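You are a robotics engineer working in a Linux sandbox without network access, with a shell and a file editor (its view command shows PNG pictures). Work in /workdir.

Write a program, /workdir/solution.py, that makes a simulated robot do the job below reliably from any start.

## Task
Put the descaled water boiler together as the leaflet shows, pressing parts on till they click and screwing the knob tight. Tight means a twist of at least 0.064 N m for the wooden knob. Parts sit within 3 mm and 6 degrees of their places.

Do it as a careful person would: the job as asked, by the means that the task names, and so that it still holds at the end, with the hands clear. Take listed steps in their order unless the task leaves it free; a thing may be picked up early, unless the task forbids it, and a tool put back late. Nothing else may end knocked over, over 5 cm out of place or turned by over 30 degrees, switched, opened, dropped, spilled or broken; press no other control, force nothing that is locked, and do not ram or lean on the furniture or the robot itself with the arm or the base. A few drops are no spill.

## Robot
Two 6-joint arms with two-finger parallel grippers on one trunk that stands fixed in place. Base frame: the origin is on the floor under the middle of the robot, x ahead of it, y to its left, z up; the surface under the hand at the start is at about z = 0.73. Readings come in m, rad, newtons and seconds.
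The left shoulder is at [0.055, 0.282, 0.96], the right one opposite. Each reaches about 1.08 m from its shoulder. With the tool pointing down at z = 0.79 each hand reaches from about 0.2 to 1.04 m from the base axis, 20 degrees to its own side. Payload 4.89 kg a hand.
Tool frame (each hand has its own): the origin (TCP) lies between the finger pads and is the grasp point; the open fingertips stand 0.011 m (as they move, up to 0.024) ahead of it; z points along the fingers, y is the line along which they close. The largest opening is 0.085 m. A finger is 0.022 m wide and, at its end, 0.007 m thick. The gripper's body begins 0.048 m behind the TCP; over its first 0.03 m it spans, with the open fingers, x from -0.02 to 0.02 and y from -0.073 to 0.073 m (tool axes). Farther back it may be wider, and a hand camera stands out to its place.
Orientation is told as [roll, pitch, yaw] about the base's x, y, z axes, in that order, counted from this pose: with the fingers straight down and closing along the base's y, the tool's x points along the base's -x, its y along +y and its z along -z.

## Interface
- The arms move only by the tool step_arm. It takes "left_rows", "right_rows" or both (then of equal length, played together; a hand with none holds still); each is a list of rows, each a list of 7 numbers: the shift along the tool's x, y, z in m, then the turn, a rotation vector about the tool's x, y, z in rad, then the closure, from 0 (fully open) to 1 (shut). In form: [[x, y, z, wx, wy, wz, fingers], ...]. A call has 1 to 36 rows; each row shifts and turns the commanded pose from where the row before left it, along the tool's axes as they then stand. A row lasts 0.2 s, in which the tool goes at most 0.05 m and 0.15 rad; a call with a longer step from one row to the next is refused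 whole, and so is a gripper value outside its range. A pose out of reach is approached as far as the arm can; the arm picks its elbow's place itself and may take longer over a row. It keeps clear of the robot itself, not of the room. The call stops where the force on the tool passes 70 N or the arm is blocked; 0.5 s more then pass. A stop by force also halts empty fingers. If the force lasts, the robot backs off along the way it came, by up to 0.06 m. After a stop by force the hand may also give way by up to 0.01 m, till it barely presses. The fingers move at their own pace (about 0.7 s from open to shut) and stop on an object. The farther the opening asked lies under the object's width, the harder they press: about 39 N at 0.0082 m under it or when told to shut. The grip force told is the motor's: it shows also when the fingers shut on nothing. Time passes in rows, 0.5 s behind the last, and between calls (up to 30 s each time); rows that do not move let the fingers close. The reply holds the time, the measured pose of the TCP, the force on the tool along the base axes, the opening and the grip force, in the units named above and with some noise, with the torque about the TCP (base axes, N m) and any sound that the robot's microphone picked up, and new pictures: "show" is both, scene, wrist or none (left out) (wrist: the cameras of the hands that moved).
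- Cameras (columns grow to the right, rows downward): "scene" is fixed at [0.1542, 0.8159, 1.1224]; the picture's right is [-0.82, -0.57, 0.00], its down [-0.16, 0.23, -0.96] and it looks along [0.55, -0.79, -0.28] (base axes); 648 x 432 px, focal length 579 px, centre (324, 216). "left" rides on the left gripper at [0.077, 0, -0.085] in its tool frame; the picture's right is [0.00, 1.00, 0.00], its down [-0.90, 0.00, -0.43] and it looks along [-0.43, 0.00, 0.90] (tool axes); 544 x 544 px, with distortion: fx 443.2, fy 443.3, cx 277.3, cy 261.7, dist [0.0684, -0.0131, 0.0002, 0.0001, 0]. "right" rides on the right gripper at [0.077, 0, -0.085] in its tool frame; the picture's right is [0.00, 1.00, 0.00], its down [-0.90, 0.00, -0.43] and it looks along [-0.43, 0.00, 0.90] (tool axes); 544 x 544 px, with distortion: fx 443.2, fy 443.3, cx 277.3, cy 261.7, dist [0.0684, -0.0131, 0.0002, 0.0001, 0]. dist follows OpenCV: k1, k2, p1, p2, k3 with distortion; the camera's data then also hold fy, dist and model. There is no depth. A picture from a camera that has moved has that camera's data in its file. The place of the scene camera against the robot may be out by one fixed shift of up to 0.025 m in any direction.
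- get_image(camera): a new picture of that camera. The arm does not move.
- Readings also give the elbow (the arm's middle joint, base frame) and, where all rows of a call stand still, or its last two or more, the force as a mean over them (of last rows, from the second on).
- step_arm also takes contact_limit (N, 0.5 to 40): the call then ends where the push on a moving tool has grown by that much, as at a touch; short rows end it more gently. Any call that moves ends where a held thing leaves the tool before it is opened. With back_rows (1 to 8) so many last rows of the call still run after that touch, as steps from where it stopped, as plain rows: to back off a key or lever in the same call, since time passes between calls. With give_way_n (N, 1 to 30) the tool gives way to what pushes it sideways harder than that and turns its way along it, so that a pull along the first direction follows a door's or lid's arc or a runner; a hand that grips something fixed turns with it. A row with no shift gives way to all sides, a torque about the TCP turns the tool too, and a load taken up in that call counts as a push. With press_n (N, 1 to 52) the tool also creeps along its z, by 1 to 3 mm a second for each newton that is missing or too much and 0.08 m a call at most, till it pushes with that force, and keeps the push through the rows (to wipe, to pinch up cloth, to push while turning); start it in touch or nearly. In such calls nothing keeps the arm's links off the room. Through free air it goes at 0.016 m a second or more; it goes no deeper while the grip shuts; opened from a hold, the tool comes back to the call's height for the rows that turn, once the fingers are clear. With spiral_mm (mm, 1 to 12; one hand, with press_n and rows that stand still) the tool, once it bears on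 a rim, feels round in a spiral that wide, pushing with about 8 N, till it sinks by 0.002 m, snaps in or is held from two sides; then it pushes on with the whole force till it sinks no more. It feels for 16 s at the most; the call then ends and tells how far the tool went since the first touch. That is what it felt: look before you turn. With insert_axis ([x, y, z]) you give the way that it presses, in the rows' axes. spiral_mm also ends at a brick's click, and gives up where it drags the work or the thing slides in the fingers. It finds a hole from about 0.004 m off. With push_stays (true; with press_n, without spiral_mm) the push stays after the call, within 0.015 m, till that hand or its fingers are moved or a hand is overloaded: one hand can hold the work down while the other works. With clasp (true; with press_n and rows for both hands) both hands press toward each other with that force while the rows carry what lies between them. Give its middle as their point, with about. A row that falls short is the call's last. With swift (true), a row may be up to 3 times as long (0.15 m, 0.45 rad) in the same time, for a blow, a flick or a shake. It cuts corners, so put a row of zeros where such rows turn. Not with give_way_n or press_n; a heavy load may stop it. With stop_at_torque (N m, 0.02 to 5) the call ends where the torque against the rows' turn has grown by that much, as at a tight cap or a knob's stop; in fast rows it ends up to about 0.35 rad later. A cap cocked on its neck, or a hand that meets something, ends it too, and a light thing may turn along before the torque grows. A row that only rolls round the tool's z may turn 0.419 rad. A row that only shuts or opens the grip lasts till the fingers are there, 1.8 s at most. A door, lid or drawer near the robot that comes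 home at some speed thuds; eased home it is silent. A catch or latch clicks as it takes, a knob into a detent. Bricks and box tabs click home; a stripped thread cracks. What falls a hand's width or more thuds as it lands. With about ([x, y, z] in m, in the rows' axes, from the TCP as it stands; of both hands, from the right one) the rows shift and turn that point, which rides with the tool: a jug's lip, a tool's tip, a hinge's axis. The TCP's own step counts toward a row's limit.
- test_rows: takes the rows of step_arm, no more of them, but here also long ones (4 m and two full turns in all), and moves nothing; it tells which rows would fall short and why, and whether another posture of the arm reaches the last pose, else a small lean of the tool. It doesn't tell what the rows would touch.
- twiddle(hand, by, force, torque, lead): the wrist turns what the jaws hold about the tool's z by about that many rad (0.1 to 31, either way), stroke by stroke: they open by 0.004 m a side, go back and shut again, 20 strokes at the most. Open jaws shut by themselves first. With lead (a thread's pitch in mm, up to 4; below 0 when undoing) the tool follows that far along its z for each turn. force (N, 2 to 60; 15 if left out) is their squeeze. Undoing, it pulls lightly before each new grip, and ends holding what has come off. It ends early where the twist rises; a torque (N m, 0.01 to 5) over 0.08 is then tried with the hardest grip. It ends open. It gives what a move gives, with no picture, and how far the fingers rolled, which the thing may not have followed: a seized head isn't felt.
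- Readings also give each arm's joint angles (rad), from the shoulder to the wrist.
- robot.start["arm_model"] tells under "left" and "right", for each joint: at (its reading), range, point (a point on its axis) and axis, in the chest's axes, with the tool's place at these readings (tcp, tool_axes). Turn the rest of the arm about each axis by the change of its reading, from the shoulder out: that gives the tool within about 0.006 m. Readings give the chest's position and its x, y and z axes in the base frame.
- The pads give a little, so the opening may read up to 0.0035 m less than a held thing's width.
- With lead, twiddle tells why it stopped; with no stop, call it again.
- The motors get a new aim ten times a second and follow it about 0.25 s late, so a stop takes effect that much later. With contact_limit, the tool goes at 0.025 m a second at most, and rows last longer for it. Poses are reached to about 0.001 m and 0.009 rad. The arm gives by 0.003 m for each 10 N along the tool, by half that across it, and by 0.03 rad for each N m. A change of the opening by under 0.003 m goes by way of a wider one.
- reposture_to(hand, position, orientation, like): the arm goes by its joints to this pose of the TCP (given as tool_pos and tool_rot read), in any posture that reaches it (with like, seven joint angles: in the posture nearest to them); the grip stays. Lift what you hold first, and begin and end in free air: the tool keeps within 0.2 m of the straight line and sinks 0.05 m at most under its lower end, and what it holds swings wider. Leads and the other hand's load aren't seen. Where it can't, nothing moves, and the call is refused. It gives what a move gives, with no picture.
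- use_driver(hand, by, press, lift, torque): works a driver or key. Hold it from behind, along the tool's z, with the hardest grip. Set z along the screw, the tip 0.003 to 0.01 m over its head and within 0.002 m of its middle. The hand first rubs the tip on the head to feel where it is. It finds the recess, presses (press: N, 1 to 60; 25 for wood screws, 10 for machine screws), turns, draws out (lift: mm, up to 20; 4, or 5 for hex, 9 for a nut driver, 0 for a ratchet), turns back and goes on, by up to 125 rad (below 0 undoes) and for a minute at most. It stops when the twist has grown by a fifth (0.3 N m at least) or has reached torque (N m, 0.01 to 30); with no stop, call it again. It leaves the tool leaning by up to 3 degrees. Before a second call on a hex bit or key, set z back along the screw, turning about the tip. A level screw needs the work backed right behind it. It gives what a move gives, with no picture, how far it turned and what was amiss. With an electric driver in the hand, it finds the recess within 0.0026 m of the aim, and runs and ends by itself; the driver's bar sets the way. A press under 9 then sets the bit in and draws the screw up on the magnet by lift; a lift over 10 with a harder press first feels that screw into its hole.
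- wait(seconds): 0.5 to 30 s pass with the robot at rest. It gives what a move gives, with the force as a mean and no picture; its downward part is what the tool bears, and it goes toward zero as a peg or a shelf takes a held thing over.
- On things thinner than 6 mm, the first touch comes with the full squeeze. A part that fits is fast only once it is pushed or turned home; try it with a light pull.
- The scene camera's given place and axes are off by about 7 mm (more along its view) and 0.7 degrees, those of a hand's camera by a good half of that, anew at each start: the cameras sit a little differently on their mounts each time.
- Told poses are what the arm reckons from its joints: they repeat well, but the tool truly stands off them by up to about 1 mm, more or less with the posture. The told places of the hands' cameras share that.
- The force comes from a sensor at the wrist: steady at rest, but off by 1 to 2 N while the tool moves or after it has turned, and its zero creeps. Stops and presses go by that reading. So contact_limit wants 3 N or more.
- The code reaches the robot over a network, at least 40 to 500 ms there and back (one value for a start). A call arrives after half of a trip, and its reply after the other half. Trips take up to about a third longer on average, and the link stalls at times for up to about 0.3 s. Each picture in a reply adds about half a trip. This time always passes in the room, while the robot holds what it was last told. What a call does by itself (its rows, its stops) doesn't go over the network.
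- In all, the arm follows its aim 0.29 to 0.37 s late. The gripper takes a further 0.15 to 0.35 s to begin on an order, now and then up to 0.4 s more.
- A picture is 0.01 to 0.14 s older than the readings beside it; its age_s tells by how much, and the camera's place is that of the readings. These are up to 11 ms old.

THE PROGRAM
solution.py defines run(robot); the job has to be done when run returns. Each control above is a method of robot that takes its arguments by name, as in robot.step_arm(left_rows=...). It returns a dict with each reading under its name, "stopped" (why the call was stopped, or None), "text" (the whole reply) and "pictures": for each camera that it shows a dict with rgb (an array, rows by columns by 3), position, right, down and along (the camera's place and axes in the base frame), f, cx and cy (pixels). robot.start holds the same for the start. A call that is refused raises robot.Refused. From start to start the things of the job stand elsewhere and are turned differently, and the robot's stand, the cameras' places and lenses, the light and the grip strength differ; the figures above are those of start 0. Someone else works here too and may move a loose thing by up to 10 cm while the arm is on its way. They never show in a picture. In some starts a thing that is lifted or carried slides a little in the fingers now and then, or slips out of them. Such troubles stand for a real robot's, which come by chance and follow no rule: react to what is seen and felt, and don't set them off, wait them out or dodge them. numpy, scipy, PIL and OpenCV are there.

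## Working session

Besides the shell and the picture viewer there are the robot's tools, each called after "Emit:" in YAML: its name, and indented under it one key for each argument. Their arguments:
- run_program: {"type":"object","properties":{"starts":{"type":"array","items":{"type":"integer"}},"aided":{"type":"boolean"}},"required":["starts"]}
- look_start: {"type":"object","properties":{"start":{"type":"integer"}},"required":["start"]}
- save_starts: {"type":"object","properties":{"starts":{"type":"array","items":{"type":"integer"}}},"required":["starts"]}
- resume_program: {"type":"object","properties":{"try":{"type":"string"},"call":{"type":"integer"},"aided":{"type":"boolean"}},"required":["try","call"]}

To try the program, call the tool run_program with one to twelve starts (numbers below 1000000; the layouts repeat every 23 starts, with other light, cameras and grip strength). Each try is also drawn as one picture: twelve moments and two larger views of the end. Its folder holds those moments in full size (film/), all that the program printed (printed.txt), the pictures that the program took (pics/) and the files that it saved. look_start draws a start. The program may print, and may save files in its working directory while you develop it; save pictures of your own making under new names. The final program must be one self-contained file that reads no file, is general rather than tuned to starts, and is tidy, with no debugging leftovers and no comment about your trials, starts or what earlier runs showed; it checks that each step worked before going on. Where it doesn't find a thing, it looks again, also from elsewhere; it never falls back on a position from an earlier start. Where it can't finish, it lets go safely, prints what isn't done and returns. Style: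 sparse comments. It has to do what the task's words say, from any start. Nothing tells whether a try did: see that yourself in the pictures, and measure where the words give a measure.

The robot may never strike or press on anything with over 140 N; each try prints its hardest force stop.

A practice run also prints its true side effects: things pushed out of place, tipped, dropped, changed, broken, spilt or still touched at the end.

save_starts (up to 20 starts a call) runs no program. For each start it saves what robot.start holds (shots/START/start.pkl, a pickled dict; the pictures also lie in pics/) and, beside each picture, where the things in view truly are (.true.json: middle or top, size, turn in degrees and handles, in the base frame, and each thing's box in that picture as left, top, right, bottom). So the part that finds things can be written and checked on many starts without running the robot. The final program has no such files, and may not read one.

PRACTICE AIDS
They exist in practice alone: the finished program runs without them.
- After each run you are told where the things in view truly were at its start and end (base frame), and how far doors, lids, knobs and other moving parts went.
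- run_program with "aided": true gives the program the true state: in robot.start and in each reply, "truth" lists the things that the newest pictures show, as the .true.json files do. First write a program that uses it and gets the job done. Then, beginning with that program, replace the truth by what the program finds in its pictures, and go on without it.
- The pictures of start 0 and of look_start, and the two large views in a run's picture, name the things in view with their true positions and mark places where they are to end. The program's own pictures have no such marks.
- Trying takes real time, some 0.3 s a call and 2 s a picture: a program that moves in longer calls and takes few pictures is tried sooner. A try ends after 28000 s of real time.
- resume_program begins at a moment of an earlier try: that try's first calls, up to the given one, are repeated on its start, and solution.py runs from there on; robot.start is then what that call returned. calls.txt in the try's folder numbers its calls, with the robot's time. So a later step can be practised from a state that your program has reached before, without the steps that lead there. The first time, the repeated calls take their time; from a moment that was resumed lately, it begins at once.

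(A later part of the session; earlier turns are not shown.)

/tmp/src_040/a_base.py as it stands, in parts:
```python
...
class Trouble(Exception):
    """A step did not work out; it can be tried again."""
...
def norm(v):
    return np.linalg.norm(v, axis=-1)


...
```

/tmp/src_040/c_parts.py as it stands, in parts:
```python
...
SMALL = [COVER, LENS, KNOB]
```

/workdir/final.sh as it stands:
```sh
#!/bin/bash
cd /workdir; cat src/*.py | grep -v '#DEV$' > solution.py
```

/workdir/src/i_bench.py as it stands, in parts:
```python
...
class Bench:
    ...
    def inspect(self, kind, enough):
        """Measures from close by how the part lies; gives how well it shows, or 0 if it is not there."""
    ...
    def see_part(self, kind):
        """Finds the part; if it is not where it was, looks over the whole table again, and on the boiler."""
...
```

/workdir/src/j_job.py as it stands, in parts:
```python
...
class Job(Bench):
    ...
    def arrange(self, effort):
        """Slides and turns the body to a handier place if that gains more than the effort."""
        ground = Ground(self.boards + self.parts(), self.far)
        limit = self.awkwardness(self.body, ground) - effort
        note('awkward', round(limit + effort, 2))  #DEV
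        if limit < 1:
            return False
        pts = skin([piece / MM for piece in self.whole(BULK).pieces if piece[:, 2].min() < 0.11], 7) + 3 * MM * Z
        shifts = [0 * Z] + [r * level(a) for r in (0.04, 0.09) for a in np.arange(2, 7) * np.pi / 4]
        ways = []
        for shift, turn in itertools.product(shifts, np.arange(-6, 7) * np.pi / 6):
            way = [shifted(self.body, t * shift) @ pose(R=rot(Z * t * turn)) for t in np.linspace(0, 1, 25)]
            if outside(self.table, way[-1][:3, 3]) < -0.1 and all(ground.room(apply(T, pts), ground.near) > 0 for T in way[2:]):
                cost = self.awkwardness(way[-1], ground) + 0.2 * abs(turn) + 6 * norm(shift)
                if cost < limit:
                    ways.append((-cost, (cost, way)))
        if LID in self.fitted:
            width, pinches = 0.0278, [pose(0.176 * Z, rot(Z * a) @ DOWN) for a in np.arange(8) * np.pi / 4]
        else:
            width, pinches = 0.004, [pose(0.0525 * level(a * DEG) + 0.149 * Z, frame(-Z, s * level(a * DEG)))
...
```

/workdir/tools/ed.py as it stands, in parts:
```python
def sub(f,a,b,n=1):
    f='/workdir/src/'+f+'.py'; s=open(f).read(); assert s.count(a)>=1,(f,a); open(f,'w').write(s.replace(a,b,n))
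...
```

```bash
cd /workdir && grep -n "SMALL =" src/*.py && cat > /tmp/e1.py <<'E'
from ed import *
sub('j_job','''        if limit < 1:
            return False
''','''        if limit < 1:
            return False
        for kind, T in list(self.loose.items()):
            if kind in SMALL and norm((T - self.body)[:2, 3]) < 0.14 and not self.inspect(kind, 0.48):
                self.see_part(kind)
                raise Trouble(f"the {kind.name} was not where it seemed")
''')
E
./py /tmp/e1.py; cat src/a_base.py src/f_hand.py src/g_room.py src/h_grip.py
```

```text
src/c_parts.py:144:SMALL = [COVER, LENS, KNOB]
"""Puts the water boiler together: filter, steam tube, handle, switch cover, lamp lens, lid, knob."""
import contextlib
import functools
import itertools

import cv2
import numpy as np
from scipy import ndimage
from scipy.spatial import ConvexHull
from scipy.spatial.transform import Rotation

MM = 1e-3
DEG = np.pi / 180
X, Y, Z = np.eye(3)
DOWN = np.diag([-1.0, 1.0, -1.0])
TABLE = 0.73
BOARD_TOP = TABLE + 8 * MM
WIDE = 0.085


class Trouble(Exception):
    """A step did not work out; it can be tried again."""


class Lost(Exception):
    """The job cannot be finished."""


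# ---------------------------------------------------------------- poses

def unit(v):
    v = np.asarray(v, float)
    return v / np.maximum(np.linalg.norm(v, axis=-1, keepdims=True), 1e-12)


def norm(v):
    return np.linalg.norm(v, axis=-1)


def rot(vec):
    return cv2.Rodrigues(np.asarray(vec, float))[0]


def rotvec(R):
    return Rotation.from_matrix(R[:3, :3]).as_rotvec()


def pose(p=(0, 0, 0), R=None):
    T = np.eye(4)
    T[:3, 3] = p
    if R is not None:
        T[:3, :3] = R
    return T


def inv(T):
    return pose(-T[:3, :3].T @ T[:3, 3], T[:3, :3].T)


def apply(T, pts):
    return np.asarray(pts, float) @ T[:3, :3].T + T[:3, 3]


def shifted(T, d):
    return pose(T[:3, 3] + d, T[:3, :3])


def turned(T, vec, about):
    R = rot(vec)
    return pose(R @ (T[:3, 3] - about) + about, R @ T[:3, :3])


def frame(z, y):
    z = unit(z)
    y = unit(y - z * np.dot(y, z))
    return np.column_stack([np.cross(y, z), y, z])


def swing(a, b):
    """The shortest turn that takes direction a to b, as a rotation vector."""
    a, b = unit(a), unit(b)
    axis = np.cross(a, b)
    if norm(axis) < 1e-9 and a @ b < 0:
        return np.pi * unit(np.cross(a, X if abs(a[0]) < 0.9 else Y))
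    return unit(axis) * np.arctan2(norm(axis), a @ b)


def heading(v):
    return np.arctan2(v[1], v[0])


def level(a):
    return np.array([np.cos(a), np.sin(a), 0.0])


# ---------------------------------------------------------------- arms

class Arm:
    """Closed-form kinematics in the elbow-up posture; the left arm is the right one mirrored."""

    def __init__(self, start, side):
        model = start["arm_model"][side]
        joints = [0, 1, 3, 4, 5, 6]
        point, axis = np.array(model["point"])[joints], np.array(model["axis"])[joints]
        self.flip = np.array([1.0, -1.0 if side == "left" else 1.0, 1.0])
        self.base = point[0] + start["chest position"]
        self.upper, self.fore = (norm(np.cross(point[i + 1] - point[i], axis[1])) for i in (1, 2))
        self.aside = abs((point[4] - point[0]) @ axis[1])
        self.wrist = abs((point[5] - point[3]) @ axis[4])
        self.tool = abs((model["tcp"] - point[4]) @ axis[5])
        self.low, self.high = np.array(model["range"])[joints].T + [[0.12], [-0.12]]
        self.low[[1, 2, 3, 4]] = -0.55, 0.4, 0.0, 0.5
        self.high[[0, 3, 4]] = 1.0, 3.8, 2.52
        self.tried = []

    def joints(self, T):
        p, x, z = (T[..., :3, 3] - self.base) * self.flip, T[..., :3, 0] * self.flip, T[..., :3, 2] * self.flip
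        w = p - self.tool * z
        q1 = np.arctan2(w[..., 1], w[..., 0]) - np.arcsin(np.minimum(self.aside / norm(w[..., :2]), 1))
        ahead = np.stack([np.cos(q1), np.sin(q1), 0 * q1], -1)
        side = np.cross(Z, ahead)
        link = unit(np.cross(z, side))
        w = w - self.wrist * link
        r, h = (w * ahead).sum(-1), w[..., 2]
        q3 = np.arccos(np.clip((r * r + h * h - self.upper ** 2 - self.fore ** 2) / (2 * self.upper * self.fore), -1, 1))
        q2 = np.arctan2(r, h) - np.arctan2(self.fore * np.sin(q3), self.upper + self.fore * np.cos(q3))
        q4 = q2 + q3 + np.arctan2(link[..., 2], (link * ahead).sum(-1))
        q5 = np.arccos(np.clip((z * side).sum(-1), -1, 1))
        q6 = np.arctan2((np.cross(x, link) * z).sum(-1), -(link * x).sum(-1))
        return np.stack([q1, q2, q3, q4, q5, q6], -1)

    def reaches(self, T):
        """Whether the pose is within the joints' limits and has not been tried twice in vain."""
        q = self.joints(T)
        tries = sum((norm((T - U)[..., :2, 3]) < 0.035) & (abs(T - U)[..., :3].max((-2, -1)) < 0.2) for U in self.tried)
        return ((q > self.low) & (q < self.high)).all(-1) & (tries < 2)

    def chain(self, q):
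        """Elbow, forearm's end, the two wrist joints and the tool's pose."""
        ahead = level(q[0])
        side = np.cross(Z, ahead)
        pitch = q[3] - q[1] - q[2]
        link = ahead * np.cos(pitch) + Z * np.sin(pitch)
        z = side * np.cos(q[4]) + np.cross(side, link) * np.sin(q[4])
        x = rot(z * q[5]) @ -link
        steps = [self.upper * (ahead * np.sin(q[1]) + Z * np.cos(q[1])),
                 self.fore * (ahead * np.sin(q[1] + q[2]) + Z * np.cos(q[1] + q[2])),
                 self.aside * side, self.wrist * link, self.tool * z]
        pts = self.base + np.cumsum(steps, 0) * self.flip
        x, z = x * self.flip, z * self.flip
        return pts[:4], pose(pts[4], np.column_stack([x, np.cross(z, x), z]))


class Load:
    """A part in a hand: its pose in the tool's frame, and where it was taken from."""

    def __init__(self, kind, held, width, origin):
        self.kind, self.held, self.width, self.origin = kind, held, width, origin


class Hand:
    def __init__(self, robot, side):
        self.robot, self.side = robot, side
        self.arm = Arm(robot.start, side)
        self.home = pose((0.4, 0.54 if side == "left" else -0.54, 1.08), DOWN)
        self.mount = Mount()
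        self.sounds, self.load = "", None
        self.read(robot.start)
        self.aim, self.opening = self.T, WIDE
        self.camera = inv(self.T) @ View(robot.start["pictures"][side], self.mount).told

    def read(self, reply):
        R = Rotation.from_euler("xyz", reply[self.side + "_tool_rot"]).as_matrix() @ DOWN
        self.T = pose(reply[self.side + "_tool_pos"], R)
        self.force = np.array(reply[self.side + "_wrist_force"])
        self.torque = np.array(reply[self.side + "_ft_torque"])
        self.gap = reply[self.side + "_finger_gap"]
        self.stopped = reply["stopped"] or ""
        self.sounds += str(reply.get("heard") or "")
        self.reply = reply  #DEV

    def rows(self, targets, step=0.048, turn=0.145):
        closure = np.clip(1 - self.opening / WIDE, 0, 1)
        rows, T = [], self.aim
        for target in targets:
            d, w = target[:3, 3] - T[:3, 3], rotvec(inv(T) @ target)
            gently = -d[2] / 0.012 if target[2, 3] < TABLE + 0.19 else 0
            n = int(np.ceil(max(norm(d) / step, norm(w) / turn, gently, 1)))
            rows += [[*(d @ T[:3, :3] @ rot(w * i / n) / n), *(w / n), closure] for i in range(n)]
            T = target
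        return np.array(rows).tolist()

    def arrive(self, target):
        """Keeps track of the commanded pose, round which the measured one scatters."""
        if self.stopped:
            way = unit(target[:3, 3] - self.aim[:3, 3])
            target = shifted(target, way * (way @ (self.T - target)[:3, 3]))
        off, twist = (self.T - target)[:3, 3], rotvec(inv(target) @ self.T)
        share = 0.4 if norm(off) < 2 * MM and norm(twist) < 0.015 else 1
        self.aim = shifted(target, share * off) @ pose(R=rot(share * twist))

    def move(self, *targets, step=0.048, turn=0.145, **options):
        """Gives why the move was stopped, if it was."""
        rows = self.rows(targets, step, turn)
        for i in range(0, len(rows), 36):
            self.read(self.robot.step_arm(**{self.side + "_rows": rows[i:i + 36]}, **options))
            if self.stopped:
                break
        log_move(self, targets[-1], rows, options)  #DEV
        self.arrive(targets[-1])
        if "press_n" in options:
            self.aim = self.T if self.stopped else shifted(self.T, -0.4 * MM * options["press_n"] * Z)
        if self.load and ("left the tool" in self.stopped or self.gap < 0.3 * self.load.width):
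            name, self.load = self.load.kind.name, None
            raise Trouble(f"the {name} slipped out of the fingers")
        return self.stopped

    def fingers(self, opening):
        self.opening = min(opening, WIDE)
        self.move(self.aim)

    def bulk(self):
        gaps = sorted((round(self.gap, 3), round(self.opening or self.gap, 3)))
        load = [apply(self.load.held, self.load.kind.shape.corners)] if self.load else []
        return np.vstack([*gripper_points(*gaps), *load])

    def carried(self):
        return [(self.load.kind.shape, self.T @ self.load.held)] if self.load else []

    def look(self):
        view = View(self.robot.get_image(camera=self.side)["pictures"][self.side], self.mount)
        view.tool, view.gap, view.told = self.T, self.gap, self.T @ self.camera
        view.between_fingers(self.T, self.gap)
        view.screens += self.carried()
        return view


# ---------------------------------------------------------------- free room

@functools.lru_cache
def gripper_points(width, opening):
    """The fingertips as they close from opening to width, and the rest of the gripper, in the tool's frame."""
    inner, outer, tip = width / MM / 2, opening / MM / 2, finger_tip(width) / MM
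    outline = [(s * x, tip - back) for s in (-1, 1) for x, back in ((7, 0), (9.9, 1.1), (11, 4), (11, 38))]
    tips = [np.array([(x, s * y, z) for x, z in outline for y in (inner, outer + 6.8)]) for s in (-1, 1)]
    fingers = finger_blocks(opening)
    return skin(tips + fingers[1::3], 3), skin(palm_blocks() + fingers[2::3], 11)


def arm_points(arm, T):
    """The undersides of the forearm and the wrist."""
    joints = arm.chain(arm.joints(T))[0]
    centres = np.vstack([joints[1:]] + [dotted(a, b, 0.05)[0] for a, b in zip(joints, joints[1:])])
    under = np.vstack([ring(0, r, z, 0.03)[0] for r, z in ((0.025, -0.06), (0.06, -0.03))])
    return (centres[:, None] + under).reshape(-1, 3)


def arm_balls(arm, T):
    """Centres and radii of balls that cover the arm and its gripper."""
    joints = np.vstack([arm.base, arm.chain(arm.joints(T))[0], apply(T, -0.15 * Z)])
    links = np.vstack([joints] + [dotted(a, b, 0.05)[0] for a, b in zip(joints, joints[1:])])
    hand = apply(T, [(0, 0, -0.1), (0.07, 0, -0.1), (-0.02, 0, -0.1), *box([0], (-0.035, 0.035), (-0.07, -0.01))])
    return np.vstack([links, hand]), np.repeat([0.062, 0.042], [len(links), len(hand)])


def clearance(a, b):
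    return (norm(a[0][:, None] - b[0]) - a[1][:, None] - b[1]).min()


class Ground:
    """How high things stand on the table, on a grid of 1 mm. Unmodelled things stand beyond x = far."""

    CORNER = np.array([0.0, -0.95])

    def __init__(self, things, far):
        self.far = far
        heights = np.zeros((1400, 1900), np.uint8)
        pieces = [apply(T, piece) for shape, T in things for piece in shape.pieces]
        for piece in sorted(pieces, key=lambda p: p[:, 2].max()):
            top = int(np.clip(np.ceil((piece[:, 2].max() - TABLE) / MM - 0.3), 0, 255))
            cv2.fillConvexPoly(heights, cv2.convexHull(np.int32((piece[:, :2] - self.CORNER)[:, ::-1] / MM + 0.5)), top)
        self.near, self.wide = (cv2.dilate(heights, cv2.getStructuringElement(cv2.MORPH_ELLIPSE, (n, n))) for n in (5, 17))

    def height(self, pts, grid):
        cells = np.clip(np.rint((pts[..., :2] - self.CORNER) / MM).astype(int), 0, np.array(grid.shape) - 1)
        return TABLE + grid[cells[..., 0], cells[..., 1]] * MM

    def room(self, pts, grid=None):
        return (pts[..., 2] - self.height(pts, self.wide if grid is None else grid)).min(-1)

    def intrusion(self, pts):
        """How deep the points dip into the space where the unmodelled things may be."""
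        beyond = pts[pts[:, 0] > self.far]
        return (TABLE + np.minimum(1.7 * (beyond[:, 0] - self.far), 0.28) - beyond[:, 2]).max(initial=0)

    def open_spots(self, area, table):
        """The roomiest flat spot in each third of the area, well back from the table's edge."""
        pts = box(*(np.arange(area[:, i].min(), area[:, i].max(), 5 * MM) for i in (0, 1)), [0])
        pts[:, 2] = self.height(pts, self.near)
        flat = cv2.distanceTransform(np.uint8(self.wide == self.near), cv2.DIST_L2, 5)
        free = cv2.distanceTransform(np.uint8(self.near < 10), cv2.DIST_L2, 5)
        low = cv2.distanceTransform(np.uint8(self.near < 50), cv2.DIST_L2, 5)
        room = self.height(pts, np.minimum(np.minimum(2.5 * flat, free), 0.7 * low)) - TABLE
        room = np.min([room, -2 * outside(area, pts), -0.6 * outside(table, pts)], 0, initial=0.08) - 0.1 * pts[:, 0]
        third = np.digitize(pts[:, 1], np.percentile(pts[:, 1], (33, 67)))
        return [pts[np.where(third == i, room, -1).argmax()] for i in range(3)]

    def path(self, arm, start, goal, pts, margin=0.02):
        """Poses along the joints' straight way, raised over whatever is in between."""
        a, b = arm.joints(start), arm.joints(goal)
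        rough = [arm.chain(q)[1] for q in np.linspace(a, b, 9)]
        steps = [inv(p) @ q for p, q in zip(rough, rough[1:])]
        n = 8 * max(max(norm(s[:3, 3]) / 0.042, norm(rotvec(s)) / 0.14) for s in steps)
        poses = [arm.chain(q)[1] for q in np.linspace(a, b, int(n) + 2)]
        clouds = [np.vstack([apply(T, pts), arm_points(arm, T)]) for T in poses]
        depth = np.array([self.intrusion(c) for c in clouds])
        lifts = np.maximum([margin - self.room(c) for c in clouds], depth - np.linspace(depth[0], depth[-1], len(depth)))
        if norm((goal - start)[:2, 3]) > 0.1:
            lifts = np.maximum(lifts, [TABLE + 0.155 - c[:, 2].min() for c in clouds])
        z = np.array([T[2, 3] for T in poses]) + ndimage.maximum_filter1d(np.maximum(lifts, 0), 3)
        z = np.minimum(np.maximum.accumulate(z), np.maximum.accumulate(z[::-1])[::-1])
        return [shifted(T, (h - T[2, 3]) * Z) for T, h in zip(poses, z)] + [goal]


# ---------------------------------------------------------------- choosing grips

PLAY = 9 * MM


@functools.cache
def holds(side, tilt, flip):
    """Tool poses in the part's frame, those whose pads bear best first, each with its cost."""
    R = rot(Y * tilt * DEG) @ DOWN @ rot(Z * np.pi * flip)
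    tips = box(np.arange(-20, 21), [0], np.arange(-8, 20, 0.5)) * MM
    q = side.patch @ R - tips[:, None]
    inside = np.minimum(11 * MM - abs(q[..., 0]), 13 * MM - abs(q[..., 2] + 13 * MM))
    bearing = np.clip(inside / (2 * MM) + 0.25, 0, 1).mean(1)
    costs = side.cost + 2.5 * (1 - bearing) + 20 * abs(tips[:, 0]) + 10 * tips[:, 2]
    order = [i for i in np.argsort(costs) if bearing[i] > 0.25]
    return side.T[:3, :3] @ R, apply(side.T, (tips[order] - finger_tip(side.width) * Z) @ R.T), costs[order]


class Grip:
    def __init__(self, cost, part, hold, width):
        self.cost, self.part, self.hold, self.width = cost, part, hold, width
        self.tool = part @ hold
        self.tips, self.rest = gripper_points(width, width + PLAY)

    def clear_of(self, ground, tool):
        return ground.room(apply(tool, self.tips), ground.near) > 0.8 * MM and ground.room(apply(tool, self.rest)) > 4 * MM


def depth_along(kind, down):
    return (kind.shape.corners @ down).max()


def grips(kind, T, ground, down, depth, lean):
    """Ways to take the part and set it down with its side down lowest, the gripper reaching depth that way at most."""
    found = []
    spins = kind.spins[:12] if kind.round and abs(down[2]) > 0.99 else kind.spins
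    if kind.round and abs(T[2, 2]) < 0.9:
        T = T @ pose(R=rot(Z * heading(T[2, :2])))
    for spin, side, tilt, flip in itertools.product(spins, kind.sides, range(-180, 180, 15), (0, 1)):
        part = T @ spin
        R, places, costs = holds(side, tilt, flip)
        now, then = -part[2, :3] @ R, down @ R
        if now[2] < np.cos(63 * DEG) or then[2] < np.cos(lean + DEG) or max(abs(now[1]), abs(then[1])) > 0.45:
            continue
        pts = np.vstack(gripper_points(side.width, side.width + PLAY))
        allowed = np.ones(len(places), bool)
        for d, limit in ((-part[2, :3], depth_along(kind, -part[2, :3]) - MM), (down, depth)):
            allowed &= places @ d + (pts @ (d @ R)).max() < limit
        awkward = 0.6 * (np.arccos(min(now[2], 1)) ** 3 + np.arccos(min(then[2], 1)) ** 3) + 4 * (now[1] ** 2 + then[1] ** 2)
        apart = pts[(abs(pts[:, 1]) > side.width / 2 + 2 * MM) | (pts[:, 2] < -0.03)]
        apart = np.vstack([apart - now * up for up in np.arange(0, 0.031, 0.003)])
        allowed = np.flatnonzero(allowed)
        for i in (*allowed[:120:4], *allowed[120::17]):
            grip = Grip(costs[i] + awkward, part, pose(places[i], R), side.width)
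            if grip.clear_of(ground, grip.tool) and not kind.shape.meets(apply(grip.hold, apart)):
                grip.cost += 0.4 * (ground.room(apply(grip.tool, grip.tips)) < 0)
                found.append(grip)
                break
    return sorted(found, key=lambda g: g.cost)


def strain(arm, tool, ground):
    """How unhandy this tool pose is for the arm; infinite where it cannot be had."""
    if not arm.reaches(np.array([tool, shifted(tool, max(TABLE + 0.24 - tool[2, 3], 0.05) * Z)])).all():
        return np.inf
    q, links = arm.joints(tool), arm_points(arm, tool)
    if ground.room(links) < 0.01:
        return np.inf
    cloud = np.vstack([links, apply(tool, gripper_points(0.02, 0.03)[1])])
    return (12 * ground.intrusion(cloud) + 0.01 * q[5] ** 4 + 0.3 * (q[4] - np.pi / 2) ** 2 + 0.6 * max(1.5 - q[2], 0) ** 2
            + 0.5 * max(-tool[2, 0], 0))


def stop_short(kind, tool, width, spare=2 * MM):
    """How far above its seat the part has to stay for the opening gripper, given in the body's frame, to keep clear."""
    pts = apply(tool, np.vstack(gripper_points(width, width + PLAY)))
    tops = 0.141 * (norm(pts[:, :2]) < 0.06 if kind is HANDLE else norm(pts[:, :2]) > 0.047)
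    if kind is LENS:
        tops[outside(apply(COVER.seat, COVER.shape.corners), pts) < spare] = 0.152
    return max((tops - pts[:, 2]).max(), -0.01)


class Plan:
    """Which hand takes a part how, and where to: its seat, or a handier place on the table."""

    def __init__(self, cost=np.inf, hand=None, grip=None, goal=None, direct=True):
        self.cost, self.hand, self.grip, self.goal, self.direct = cost, hand, grip, goal, direct


def takes(hands, options, ground):
    found = ((grip.cost + strain(hand.arm, grip.tool, ground), hand, grip) for grip in options for hand in hands)
    return sorted(itertools.islice((take for take in found if take[0] < np.inf), 100), key=lambda take: take[0])


def direct_plan(kind, T, hands, ground, body):
    plan = Plan()
    for cost, hand, grip in takes(hands, grips(kind, T, ground, -Z, -kind.floor, kind.lean), ground):
        for spin in kind.spins[::2 if kind.round else 1] if cost < plan.cost else ():
            tool = kind.seat @ spin @ grip.hold
            blind = BODY.hides(apply(kind.seat, [1.2 * kind.entry * Z]), (tool @ hand.camera)[:3, 3] + kind.entry * Z)[0]
            total = cost + strain(hand.arm, body @ tool, ground) + 0.3 * (blind and kind is not HANDLE)
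            if total < plan.cost and stop_short(kind, tool, grip.width, 4 * MM) < kind.slack:
                plan = Plan(total, hand, grip, kind.seat @ spin)
    return plan


def lifts_onto(kind, T, hands, ground, down):
    return takes(hands, grips(kind, T, ground, down, depth_along(kind, down) + kind.drop, 60 * DEG), ground)[:30]


def work_left(kind, T, hands, ground, body):
    """About what it will cost to get a part that lies at T into its place."""
    if kind is LID and T[2, 2] < 0:
        return righting_plan(T, hands, ground, [T[:3, 3] * (1, 1, 0) + BOARD_TOP * Z]).cost
    cost = min(direct_plan(kind, T, hands, ground, body).cost, 14)
    for extra, down in zip((3, 6), kind.rests):
        if cost > extra and -T[2, :3] @ down < 0.9 and kind is not HANDLE:
            cost = min([cost] + [extra + take[0] for take in lifts_onto(kind, T, hands, ground, down)])
        if -T[2, :3] @ down > 0.9:
            break
    return cost


def detour_plan(kind, T, hands, ground, body, spots):
    """The best way to lay the part down elsewhere: on a handier side, or as it lies but turned."""
    plan, now = Plan(), np.argmin(kind.rests @ T[2, :3])
    for down in kind.rests[sorted({0, min(1, len(kind.rests) - 1), now})]:
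        options = lifts_onto(kind, T, hands, ground, down)
        upright = kind.round and abs(down[2]) > 0.99
        for spot in spots:
            onward = None
            for yaw in np.arange(12) * np.pi / 6:
                there = resting(kind, down, yaw, spot, spot[2])
                puts = [(cost + strain(hand.arm, there @ grip.hold, ground), hand, grip) for cost, hand, grip in options
                        if cost + 1 < plan.cost and grip.clear_of(ground, shifted(there @ grip.hold, (kind.drop + MM) * Z))]
                cost, hand, grip = min(puts, key=lambda put: put[0], default=(np.inf, None, None))
                if cost + 1 < plan.cost:
                    if onward is None or not upright:
                        onward = work_left(kind, there, hands, ground, body)
                    if cost + onward + 1 < plan.cost:
                        plan = Plan(cost + onward + 1, hand, grip, there, False)
    return plan


def righting_plan(T, hands, ground, spots):
    """Takes the overturned lid by its raised edge and leans it the other way, so that it settles upright."""
    plan, across, inward = Plan(), unit((0.3, 0, 0.95)), unit((-0.95, 0, 0.3))
    opened = np.vstack([pts - back * Z for pts in gripper_points(0.014, WIDE) for back in (0, 0.02)])
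    for turn, way in itertools.product(range(-90, 91, 30), (-1, 1)):
        hold = pose((32 * MM, 0, 10.8 * MM) - finger_tip(0.014) * inward, frame(inward, way * across))
        grip = Grip(abs(turn) / 60, T @ pose(R=rot(Z * (heading(T[2, :2]) + turn * DEG))), hold, 0.014)
        if not all(grip.clear_of(ground, grip.tool @ pose(-back * Z)) for back in (0, 0.03)):
            continue
        for (cost, hand, _), spot, yaw in itertools.product(takes(hands, [grip], ground), spots, np.arange(12) * np.pi / 6):
            there = resting(LID, -X - Z, yaw, spot - 0.025 * level(yaw), spot[2])
            cost += strain(hand.arm, there @ hold, ground)
            if cost < plan.cost and ground.room(apply(there @ hold, opened)) > 2 * MM:
                plan = Plan(cost, hand, grip, there, False)
    return plan


def stacked(tool):
    """Whether one finger stands over the other."""
    return abs(tool[2, 1]) > 0.55


def way_out(tool):
    return -tool[:3, 2] if stacked(tool) else Z
```

```bash
cd /workdir && cat src/b_shape.py src/c_parts.py src/d_view.py
```

```text
# ---------------------------------------------------------------- shapes (given in mm)

def box(xs, ys, zs):
    return np.array(list(itertools.product(xs, ys, zs)), float)


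def slab(xz, half):
    return np.array([(x, y, z) for x, z in xz for y in (-half, half)], float)


def rectangle(xs, ys, z):
    return [(xs[0], ys[0], z), (xs[1], ys[0], z), (xs[1], ys[1], z), (xs[0], ys[1], z), (xs[0], ys[0], z)]


def dotted(a, b, gap):
    n = max(1, int(round(norm(b - a) / gap)))
    return a + np.outer((np.arange(n) + 0.5) / n, b - a), np.tile(unit(b - a), (n, 1))


def ring(x, r, z, gap):
    a = np.linspace(0, 2 * np.pi, int(np.clip(2 * np.pi * r / gap, 12, 140)), endpoint=False)
    return (np.column_stack([x + r * np.cos(a), r * np.sin(a), z + 0 * a]),
            np.column_stack([-np.sin(a), np.cos(a), 0 * a]))


def skin(blocks, gap):
    """Points about gap apart all over the blocks, in metres."""
    pts = []
    for block in blocks:
        for a, b, c in block[ConvexHull(block).simplices]:
            n = int(2 * norm([b - a, c - a, c - b]).max() / gap) + 1
            i, j = np.triu_indices(n + 1)
            pts.append(a + np.outer(i, b - a) / n + np.outer(n - j, c - a) / n)
    pts = np.vstack([*blocks, *pts])
    return pts[np.unique(np.rint(pts / gap), axis=0, return_index=True)[1]] * MM


class Shape:
    """Convex blocks and turned profiles (x of the axis, [(r, z), ...]), plus drawn lines, rings and wire hoops."""

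    def __init__(self, blocks=(), lathes=(), lines=(), rings=(), hoops=(), plain=(), gap=1.2, smooth=False):
        self.gap = gap * MM
        self.hoops = [(*ring(0, r * MM, z * MM, self.gap), wire * MM) for r, z, wire in hoops]
        self.blocks = [np.asarray(b, float) * MM for b in (*blocks, *plain)]
        self.lathes = [(x * MM, np.asarray(p, float) * MM) for x, p in lathes]
        hulls = [ConvexHull(b) for b in self.blocks]
        self.planes = [np.unique(h.equations.round(7), axis=0) for h in hulls]
        edges = [np.zeros((2, 0, 3))] + [self.creases(h) for h in hulls[:len(blocks)]]
        for line in lines:
            line = np.asarray(line, float) * MM
            edges += [dotted(a, b, self.gap) for a, b in zip(line, line[1:])]
        edges += [ring(x * MM, r * MM, z * MM, self.gap) for x, r, z in rings]
        self.points = np.vstack([e[0] for e in edges])
        self.tangents = np.vstack([e[1] for e in edges])
        self.bends = [(*ring(x * MM, b[0] * MM, b[1] * MM, self.gap), np.subtract(b, a), np.subtract(c, b))
                      for x, p in lathes for a, b, c in zip(p, p[1:], p[2:]) if smooth and (x, *b) not in rings]
        self.pieces = list(self.blocks)
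        for x, profile in self.lathes:
            for a, b in zip(profile, profile[1:]):
                if a[1] != b[1]:
                    self.pieces.append(np.vstack([ring(x, *a, 3 * MM)[0], ring(x, *b, 3 * MM)[0]]))
        self.corners = np.vstack(self.pieces)
        self.middle = (self.corners.min(0) + self.corners.max(0)) / 2

    def creases(self, hull):
        found = []
        for i, neighbours in enumerate(hull.neighbors):
            for k, j in enumerate(neighbours):
                if j > i and hull.equations[i, :3] @ hull.equations[j, :3] < 0.94:
                    found.append(dotted(*hull.points[np.delete(hull.simplices[i], k)], self.gap))
        pts, tans = np.vstack([f[0] for f in found]), np.vstack([f[1] for f in found])
        u = unit(np.cross(tans, [0.31, 0.53, 0.79]))
        v = np.cross(tans, u)
        filled = sum(self.contains(pts + 0.2 * MM * (np.cos(a) * u + np.sin(a) * v)).astype(int)
                     for a in np.arange(24) * np.pi / 12)
        sharp = (abs(filled - 12) > 1) & (filled < 23)
        return pts[sharp], tans[sharp]

    def contains(self, pts):
        inside = np.zeros(len(pts), bool)
        for planes in self.planes:
            inside |= (pts @ planes[:, :3].T + planes[:, 3] < 1e-7).all(1)
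        for x, profile in self.lathes:
            r, z = np.hypot(pts[:, 0] - x, pts[:, 1]), pts[:, 2]
            odd = np.zeros(len(pts), bool)
            for (r0, z0), (r1, z1) in zip(profile, np.roll(profile, -1, 0)):
                if z0 != z1:
                    odd ^= ((z0 > z) != (z1 > z)) & (r < r0 + (z - z0) * (r1 - r0) / (z1 - z0))
            inside |= odd
        return inside

    def meets(self, pts):
        return self.contains(pts[((pts > self.corners.min(0)) & (pts < self.corners.max(0))).all(1)]).any()

    def hides(self, pts, eye):
        ray = unit(eye - pts)
        start = pts + 0.3 * MM * ray
        reach = norm(eye - pts)
        hidden = np.zeros(len(pts), bool)
        with np.errstate(divide="ignore", invalid="ignore"):
            for planes in self.planes:
                rate = ray @ planes[:, :3].T
                t = -(start @ planes[:, :3].T + planes[:, 3] + 0.02 * MM) / rate
                enter = np.where(rate < 0, t, 0).max(1)
                hidden |= (np.maximum(enter, 0) < np.where(rate >= 0, t, np.inf).min(1)) & (enter < reach)
            for x, profile in self.lathes:
                q = start - x * X
                for (r0, z0), (r1, z1) in zip(profile, profile[1:]):
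                    if z0 == z1:
                        t = (z0 - q[:, 2]) / ray[:, 2]
                        r = norm(q[:, :2] + t[:, None] * ray[:, :2])
                        hidden |= (t > 0) & (t < reach) & (r >= min(r0, r1)) & (r < max(r0, r1))
                        continue
                    slope = (r1 - r0) / (z1 - z0)
                    r, dr = r0 - 0.03 * MM + slope * (q[:, 2] - z0), slope * ray[:, 2]
                    a = (ray[:, :2] ** 2).sum(1) - dr ** 2
                    b = (q[:, :2] * ray[:, :2]).sum(1) - r * dr
                    root = np.sqrt(b * b - a * ((q[:, :2] ** 2).sum(1) - r * r))
                    for t in ((-b - root) / a, (-b + root) / a):
                        z = q[:, 2] + t * ray[:, 2]
                        hidden |= (t > 0) & (t < reach) & (z > min(z0, z1)) & (z < max(z0, z1))
        return hidden

    def outline(self, eye):
        """Points and directions of the edges seen from eye, in the shape's own frame."""
        pts, tans = [self.points], [self.tangents]
        for p, t, wire in self.hoops:
            across = wire * unit(np.cross(t, eye - p))
            pts += [p + across, p - across]
            tans += [t, t]
        for p, t, *faces in self.bends:
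            before, after = (((dz * np.cross(t, Z) - dr * Z) * (eye - p)).sum(1) for dr, dz in faces)
            pts.append(p[before * after < 0])
            tans.append(t[before * after < 0])
        for x, profile in self.lathes:
            e = eye - x * X
            for (r0, z0), (r1, z1) in zip(profile, profile[1:]):
                if z1 - z0 < 2 * MM:
                    continue
                cosine = (r0 + (r1 - r0) / (z1 - z0) * (e[2] - z0)) / max(norm(e[:2]), 1e-9)
                if abs(cosine) < 1:
                    for sign in (-1, 1):
                        out = level(heading(e) + sign * np.arccos(cosine))
                        p, t = dotted(x * X + r0 * out + z0 * Z, x * X + r1 * out + z1 * Z,
                                      max(self.gap, (z1 - z0) / 40))
                        pts.append(p)
                        tans.append(t)
        pts, tans = np.vstack(pts), np.vstack(tans)
        seen = ~self.hides(pts, eye) & (abs((unit(eye - pts) * tans).sum(1)) < 0.97)
        return pts[seen], tans[seen]


class Group:
    """Several placed shapes taken as one."""

    def __init__(self, members):
        self.members = members
        self.pieces = [apply(T, piece) for shape, T in members for piece in shape.pieces]
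        self.corners = np.vstack(self.pieces)
        self.middle = members[0][0].middle

    def hides(self, pts, eye):
        return np.any([shape.hides(apply(inv(T), pts), apply(inv(T), eye)) for shape, T in self.members], 0)

    def outline(self, eye):
        outlines = [(T, *shape.outline(apply(inv(T), eye))) for shape, T in self.members]
        pts = np.vstack([apply(T, p) for T, p, _ in outlines])
        tans = np.vstack([t @ T[:3, :3].T for T, _, t in outlines])
        seen = ~self.hides(pts, eye)
        return pts[seen], tans[seen]


def body_shape():
    blocks = [box((54, 81.8), (-10.7, 10.7), (104.5, 122)), box((61, 81.8), (-10.7, 10.7), (9, 30))]
    lines = [rectangle((67.55, 76.45), (-6.4, 6.4), z) for z in (30, 122)]
    lines.append([(-49, 21.5, 139.2), (-79.2, 0, 139.2), (-49, -21.5, 139.2)])
    for s in (-1, 1):
        blocks.append(box((-47.8, -34.1), (13.9 * s, 22.5 * s), (58, 107.8)))
        lines += [[(x, 13.9 * s, 60), (x, 13.9 * s, 106)] for x in (-41.3, -37.3)]
    return Shape(blocks, [(0, WALL)], lines, [(0, 61.2, 22.5), (30, 2.6, 35.2)], [RIM],
                 [[(-78, 0, 138.5), (-52, 19, 138.5), (-52, -19, 138.5), (-56, 0, 105)]], gap=1.5)


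def filter_shape():
    plate = [(x, s * y, z) for x in (-1.75, 1.75) for s in (-1, 1) for y, z in ((18, 65.6), (18, 2.2), (15.8, 0))]
    mesh = [[(x, y, z) for y, z, _ in rectangle((-14.1, 14.1), (6.6, 46.9), 0)] for x in (-1.75, 1.75)]
    return Shape([plate, box((1.75, 20), (-7, 7), (49.7, 62))], lines=mesh)


def handle_shape():
    sides = [[(61, 122.2), (61, 140), (119.2, 140), (119.2, 122.2)],
             [(119.2, 140), (127.1, 140), (134.9, 132.5), (138.8, 117.5), (119.2, 110)],
             [(138.8, 117.5), (119.2, 110), (135.8, 54.5), (118.4, 62)],
             [(135.8, 54.5), (118.4, 62), (116.9, 30.2), (105.5, 44.7)],
             [(116.9, 30.2), (105.5, 44.7), (66.7, 30.2), (66.7, 44.7)]]
    pegs = [box((68.1, 75.9), (-5.8, 5.8), zs) for zs in ((107.6, 122.2), (13.2, 30.2))]
    return Shape([slab(s, 12) for s in sides] + pegs, lines=[rectangle((93.7, 116.3), (-6.3, 6.3), 140)],
                 rings=[(75.7, 4, 140)], gap=1.5)


def turned_shape(profile, rings, gap=1.2):
    return Shape(lathes=[(0, [(0, profile[0][1]), *profile, (0, profile[-1][1])])], rings=[(0, r, z) for r, z in rings],
                 gap=gap, smooth=True)


def board_shape(holders, **marks):
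    return Shape([box((-135, 135), (-145, 145), (0, 8)), *holders], gap=3, **marks)


def finger_tip(gap):
    """How far the fingertips stand ahead of the TCP at this opening."""
    return np.sqrt(0.05715 ** 2 - (gap / 2 - 0.0049) ** 2) - 0.0326


def pad_shape(gap):
    z, lines, plain = finger_tip(gap) / MM + 0.15, [], []
    for s in (-1, 1):
        inner, seam, outer = (s * (gap / MM / 2 + d) for d in (-0.05, 1.5, 6.55))
        lines += [[(11, seam, z - 4), (11, seam, z - 37.4), (11, outer, z - 37.4), (11, outer, z - 4)],
                  [(7, inner, z), (-7, inner, z)], [(-11, inner, z - 4), (-11, inner, z - 37.4)],
                  [(9.6, inner, z - 1.4), (9.6, outer, z - 1.4)]]
        plain.append(box((-11, 11), (inner, outer), (z - 37.4, z - 4)))
    return Shape(lines=lines, plain=plain, gap=0.9)


def finger_blocks(gap):
    y, z = gap / MM / 2, finger_tip(gap) / MM
    link = [(x, v, w) for half, v, w in ((14, y + 1, z - 36), (14, y + 33, z - 41), (20, 8, -70), (14, 64 + y / 4, -72))
            for x in (-half, half)]
    finger = [box((-11, 11), (y, y + 6.8), (z - 38, z)), box((-8, 8), (y + 6, y + 13), (z - 38, z - 6.5)), np.array(link)]
    return finger + [block * (1, -1, 1) for block in finger]


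def palm_blocks():
    barrel = np.vstack([ring(0, 40, z, 10)[0] for z in (-102, -200)])
    camera = slab([(63, -95), (89, -84), (99, -105), (75, -116), (30, -135)], 16)
    return [box((-20, 20), (-38, 38), (-102, -48)), box((-20, 20), (-75, 75), (-93, -70)),
            box((-56, -30), (-20, 20), (-120, -83)), barrel, camera]


class Side:
    """A place to grip a part: its middle, the closing line, the width, and the half sizes of the bearing patch."""

    def __init__(self, middle, across, width, half, up=Z, cost=0):
        self.T, self.width, self.cost = pose(np.array(middle) * MM, frame(up, across)), width * MM, cost
        xs, zs = (np.linspace(-h, h, min(2 * int(h) + 1, 15)) for h in half)
        self.patch = box(xs, [0], zs) * MM


class Kind:
    """A part, in mm and degrees.

    seat: its place in the body's frame; it meets that place entry higher up, coming in from aside.
    spins: how many turns about its z look alike; rests: the sides it can lie on, handiest first.
    floor, lean: the lowest level of the fingers and the greatest lean of the tool while it goes on.
    press: where the fingertips press it home; slack: how high over its seat it may be let go.
    drop: how far the fingers may reach under it when it is laid down; clarity: how well its edges show.
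    tint: log(red / green), log(blue / green), their leeway, and whether it is lighter or darker than its ground.
    """

    def __init__(self, name, shape, seat, entry, spins, rests, sides, floor, lean, tint, press,
                 slack=0, aside=0, drop=-1, clarity=1):
        self.name, self.shape, self.seat = name, shape, pose(np.array(seat) * MM)
        self.spins = [pose(R=rot(Z * 2 * np.pi * i / spins)) for i in range(spins)]
        self.round = spins > 2
        self.rests, self.sides, self.tint, self.clarity = unit(rests), sides, tint, clarity
        self.entry, self.aside, self.floor, self.lean = entry * MM, aside * MM, floor * MM, lean * DEG
        self.press, self.slack, self.drop = np.array(press) * MM, slack * MM, drop * MM
        self.size = np.median(np.ptp(shape.corners, axis=0))


WALL = [(0, 12), (63.6, 12), (63.6, 22.5), (61.1, 22.5), (54.5, 127), (53, 128.9), (51.5, 128), (59, 24), (0, 24)]
RIM = (51.4, 138.1, 2.3)
BODY = body_shape()
ROUND = Shape(lathes=[(0, WALL)], rings=[(0, 61.2, 22.5)], hoops=[RIM], gap=1.5)
BULK = Shape(lathes=[(0, [(0, 0), (64, 0), (64, 23), (61, 23), (58, 70), (55, 141), (0, 141)])],
             plain=[block / MM for block in BODY.blocks])
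LID_BOARD = board_shape([box((-96, -44), (-9, 9), (8, 28))], lines=[rectangle((-88.6, -51.4), (-2.4, 2.4), 28)],
                        plain=[box((-74.5, -65.5), (-93.5, -84.5), (8, 26))])
HANDLE_BOARD = board_shape([box((-83, -57), (-88, -52), (8, 16)), box((39, 61), (-81, -59), (8, 16))],
                           lines=[rectangle((-76.3, -63.7), (-81.3, -58.7), 16)])
PEG = np.array([-70, -89, 8]) * MM

FILTER = Kind("scale filter", filter_shape(), seat=(-39.3, 0, 62), entry=46, spins=1,
              rests=[(0.93, 0, -0.36), -X, (0.52, 0.85, 0), (0.52, -0.85, 0)],
              sides=[Side((0, 0, 55), Y, 36, (0, 10)), Side((13, 0, 56), Y, 14, (6, 5), cost=0.3),
                     Side((0, 0, 32.8), Z, 65.6, (15, 0), X, 0.5)],
              floor=44, lean=50, tint=(-0.45, 0.38, 0.25, 0), press=(5.3, 0, 65.6), slack=38, drop=6)
TUBE = Kind("steam tube", turned_shape([(6.8, 0), (6.8, 103)], [(6.8, 0), (6.8, 103), (4.2, 103)]),
            seat=(30, 0, 23), entry=13, spins=24, rests=[-Z, X], sides=[Side((0, 0, 94), Y, 13.6, (0, 8))],
            floor=84, lean=5, tint=(0, -0.08, 0.16, 1), press=(0, 0, 103))
HANDLE = Kind("handle", handle_shape(), seat=(0, 0, 0), entry=18, aside=28, spins=1, rests=[Y, -Y],
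              sides=[Side((127.8, 0, 82), X, 19.5, (11, 11), (0.03, 0, 1)), Side((98, 0, 131.1), Z, 17.8, (11, 11), X, 1)],
              floor=40, lean=50, tint=(-0.03, 0, 0.25, -1), press=(72, 0, 140), clarity=0.92)
COVER = Kind("switch cover", Shape([box((-13, 13), (-7.9, 7.9), (9.5, 18.5)), box((-10.8, 10.8), (-5.6, 5.6), (0.2, 9.5))]),
             seat=(105, 0, 131), entry=9, spins=2, rests=[-Z, Y, X, Z],
             sides=[Side((0, 0, 14), Y, 16.8, (12, 4)), Side((0, 0, 14), X, 26.4, (7, 4), cost=0.2)],
             floor=7, lean=60, tint=(-0.03, 0, 0.16, 1), press=(0, 0, 19), slack=3.5, clarity=0.83)
LENS = Kind("lamp lens", turned_shape([(3, 0), (3.5, 1), (3.5, 8), (6.6, 8), (6.6, 17.8), (5, 19.1), (2.5, 20)],
                                      [(3, 0), (6.6, 8)], 1),
            seat=(75.7, 0, 132), entry=8, spins=24, rests=[-Z, X, Z], sides=[Side((0, 0, 13.2), Y, 14, (0, 4))],
            floor=6, lean=60, tint=(0.8, -0.95, 0.45, 0), press=(0, 0, 20), slack=3.5)
LID = Kind("lid", turned_shape([(44.7, 7), (44.7, 0), (47, 0), (49.5, 3.5), (49.5, 7), (53.7, 7), (53.7, 11.2), (35, 17),
                                (13.9, 18), (13.9, 28), (2.5, 28), (2.5, 36.6)],
                               [(44.7, 0), (53.7, 7), (53.7, 11.2), (13.9, 18), (13.9, 28), (2.5, 36.6)]),
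           seat=(0, 0, 133), entry=7, spins=24, rests=[-Z, (0.445, 0, 0.896)],
           sides=[Side((0, 0, 23), Y, 27.8, (0, 4)), Side((0, 46.7, 3), Y, 5.5, (8, 2), cost=4)],
           floor=19, lean=5, tint=(-0.03, 0, 0.25, -1), press=(0, 0, 36.6))
KNOB = Kind("knob", turned_shape([(9.8, 0), (10, 2), (14.7, 10), (14.7, 21.5), (14.1, 22.6)], [(2.9, 0), (14.1, 22.6)]),
            seat=(0, 0, 161), entry=9, spins=24, rests=[-Z, X, Z, (0.87, 0, -0.49)],
            sides=[Side((0, 0, 15.7), Y, 29.6, (0, 5))],
            floor=8, lean=5, tint=(0.34, -0.52, 0.16, 0), press=(0, 0, 22.6))
KINDS = [FILTER, TUBE, HANDLE, COVER, LENS, LID, KNOB]
SMALL = [COVER, LENS, KNOB]


# ---------------------------------------------------------------- pictures

SLOPE_UNIT = np.float32(5e-5)


def sample(image, uv):
    flat = np.ascontiguousarray(uv, np.float32).reshape(-1, 2)
    padded = np.vstack([flat, np.zeros((-len(flat) % 512 or 512, 2), np.float32)]).reshape(-1, 512, 2)
    out = cv2.remap(image, padded, None, cv2.INTER_LINEAR, borderMode=cv2.BORDER_REPLICATE)
    return out.reshape((-1,) + image.shape[2:])[:len(flat)].reshape(uv.shape[:-1] + image.shape[2:])


class Mount:
    """How a camera truly sits against its told place."""

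    def __init__(self):
        self.offset = np.eye(4)


class View:
    def __init__(self, picture, mount):
        u, _, v = np.linalg.svd(np.column_stack([picture["right"], picture["down"], picture["along"]]))
        self.told = pose(picture["position"], u @ v)
        self.picture, self.mount = picture, mount
        self.focal = np.array([picture["f"], picture.get("fy", picture["f"])], float)
        self.centre = np.array([picture["cx"], picture["cy"]], float)
        self.dist = np.array(picture.get("dist", np.zeros(5)), float)
        self.rgb = np.asarray(picture["rgb"], np.uint8)
        self.size = np.array(self.rgb.shape[1::-1])
        self.free = np.ones(self.rgb.shape[:2], np.uint8)
        self.screens = []
        self._slopes, self._ridges = None, {}

    def between_fingers(self, tool, gap):
        fingers = Shape(plain=finger_blocks(gap))
        self.screens = [(fingers, tool)]
        self.free = 1 - cv2.dilate(self.silhouette(fingers, tool), np.ones((9, 9), np.uint8))

    @property
    def T(self):
        return self.told @ self.mount.offset

    @property
    def eye(self):
        return self.T[:3, 3]

    @property
    def slopes(self):
        if self._slopes is None:
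            log = np.log(cv2.GaussianBlur(self.rgb.astype(np.float32), (0, 0), 0.7) + 25)
            self._slopes = [np.int16(cv2.Sobel(log, cv2.CV_32F, dx, 1 - dx, scale=1 / 8) / SLOPE_UNIT) for dx in (1, 0)]
        return self._slopes

    def pixels(self, q):
        x, y = (q[..., i] / np.maximum(q[..., 2], 0.01) for i in (0, 1))
        k1, k2, p1, p2, k3 = self.dist
        r2 = np.minimum(x * x + y * y, 1.5)
        k = 1 + r2 * (k1 + r2 * (k2 + r2 * k3))
        return np.stack([x * k + 2 * p1 * x * y + p2 * (r2 + 2 * x * x),
                         y * k + 2 * p2 * x * y + p1 * (r2 + 2 * y * y)], -1) * self.focal + self.centre

    def project(self, pts):
        return self.pixels(apply(inv(self.T), pts))

    def shows(self, uv, margin=4):
        return ((uv > margin) & (uv < self.size - 1 - margin)).all(-1)

    def silhouette(self, shape, T):
        mask = np.zeros(self.rgb.shape[:2], np.uint8)
        for piece in shape.pieces:
            uv = np.clip(self.project(apply(T, piece)), -4000, 4000)
            cv2.fillConvexPoly(mask, cv2.convexHull(np.int32(uv * 8)), 1, shift=3)
        return mask

    def edges_of(self, shape, T, others=()):
        """The visible edge points of a placed shape: in its frame, in pixels, and their pixel normals."""
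        pts, tans = shape.outline(apply(inv(T), self.eye))
        world = apply(T, pts)
        uv = self.project(world)
        seen = self.shows(uv)
        for other, place in (*self.screens, *others):
            if other is not shape:
                seen &= ~other.hides(apply(inv(place), world), apply(inv(place), self.eye))
        pts, uv = pts[seen], uv[seen]
        along = unit(self.project(apply(T, pts + 0.1 * MM * tans[seen])) - uv)
        return pts, uv, np.column_stack([-along[:, 1], along[:, 0]])

    def contrast(self, uv, normals):
        gx, gy = (sample(g, uv) * SLOPE_UNIT for g in self.slopes)
        nx, ny = normals[..., :1], normals[..., 1:]
        return np.maximum(norm(gx * nx + gy * ny) - 0.5 * norm(gy * nx - gx * ny), 0)

    def find_edges(self, uv, normals, reach):
        """Offset along each normal to the likeliest edge in the picture, and how clear it is."""
        steps = np.arange(-np.ceil(reach) - 1, np.ceil(reach) + 1.1)
        along = np.column_stack([normals[:, 1], -normals[:, 0]])[:, None]
        line = uv[:, None] + steps[:, None] * normals[:, None]
        c = sum(self.contrast(line + s * along, normals[:, None]) for s in (-1, 0, 1)) / 3
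        before, mid, after = c[:, :-2], c[:, 1:-1], c[:, 2:]
        clear = mid ** 2 / (mid ** 2 + 0.03 ** 2)
        merit = clear * mid ** 0.3 * np.exp(-(steps[1:-1] / reach) ** 2) * (mid >= before) * (mid > after)
        at = np.arange(len(uv)), merit.argmax(1)
        bend = np.minimum(before[at] - 2 * mid[at] + after[at], -1e-9)
        fine = np.clip(0.5 * (before[at] - after[at]) / bend, -0.5, 0.5)
        return steps[1:-1][at[1]] + fine, clear[at] * (merit[at] > 0)

    def ridges(self, slack):
        """For eight directions, how clear an edge runs within slack pixels of each pixel."""
        if not self._ridges:
            (gx, gy), maps = (g * SLOPE_UNIT for g in self.slopes), []
            for a in np.arange(8) * np.pi / 8:
                nx, ny = np.float32(level(a)[:2])
                c = np.maximum(norm(gx * nx + gy * ny) - 0.5 * norm(gy * nx - gx * ny), 0)
                before, after = (np.roll(c, (round(s * ny), round(s * nx)), (0, 1)) for s in (-1, 1))
                maps.append(np.uint8(np.minimum(1000 * c, 255) * (c >= before) * (c >= after)))
            self._ridges[0] = np.array(maps)
        if slack not in self._ridges:
            disc = cv2.getStructuringElement(cv2.MORPH_ELLIPSE, (2 * slack + 1,) * 2)
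            clear = np.uint8(255 - 255 / (1 + (np.arange(256) / (20 + 8 * slack)) ** 2))
            maps = np.array([cv2.GaussianBlur(clear[cv2.dilate(m, disc)], (0, 0), 0.5 * slack) for m in self._ridges[0]])
            maps[:, [0, -1]] = maps[:, :, [0, -1]] = 60
            self._ridges = {0: self._ridges[0], **dict(list(self._ridges.items())[-1:]), slack: maps}
        return self._ridges[slack]
```

```bash
cd /workdir && ./final.sh && python3 tools/lint.py; grep -n "note(\|keep(\|DEV\|truth\|pickle\|open(" solution.py; wc solution.py; cp solution.py /tmp/final_041.py; cp -r src /tmp/src_041
```

```text
unused def run 1844
undefined top block
undefined top r
undefined top n
undefined top i
1857 lines; longest 130 over 130: []
 1856 11891 91459 solution.py
```

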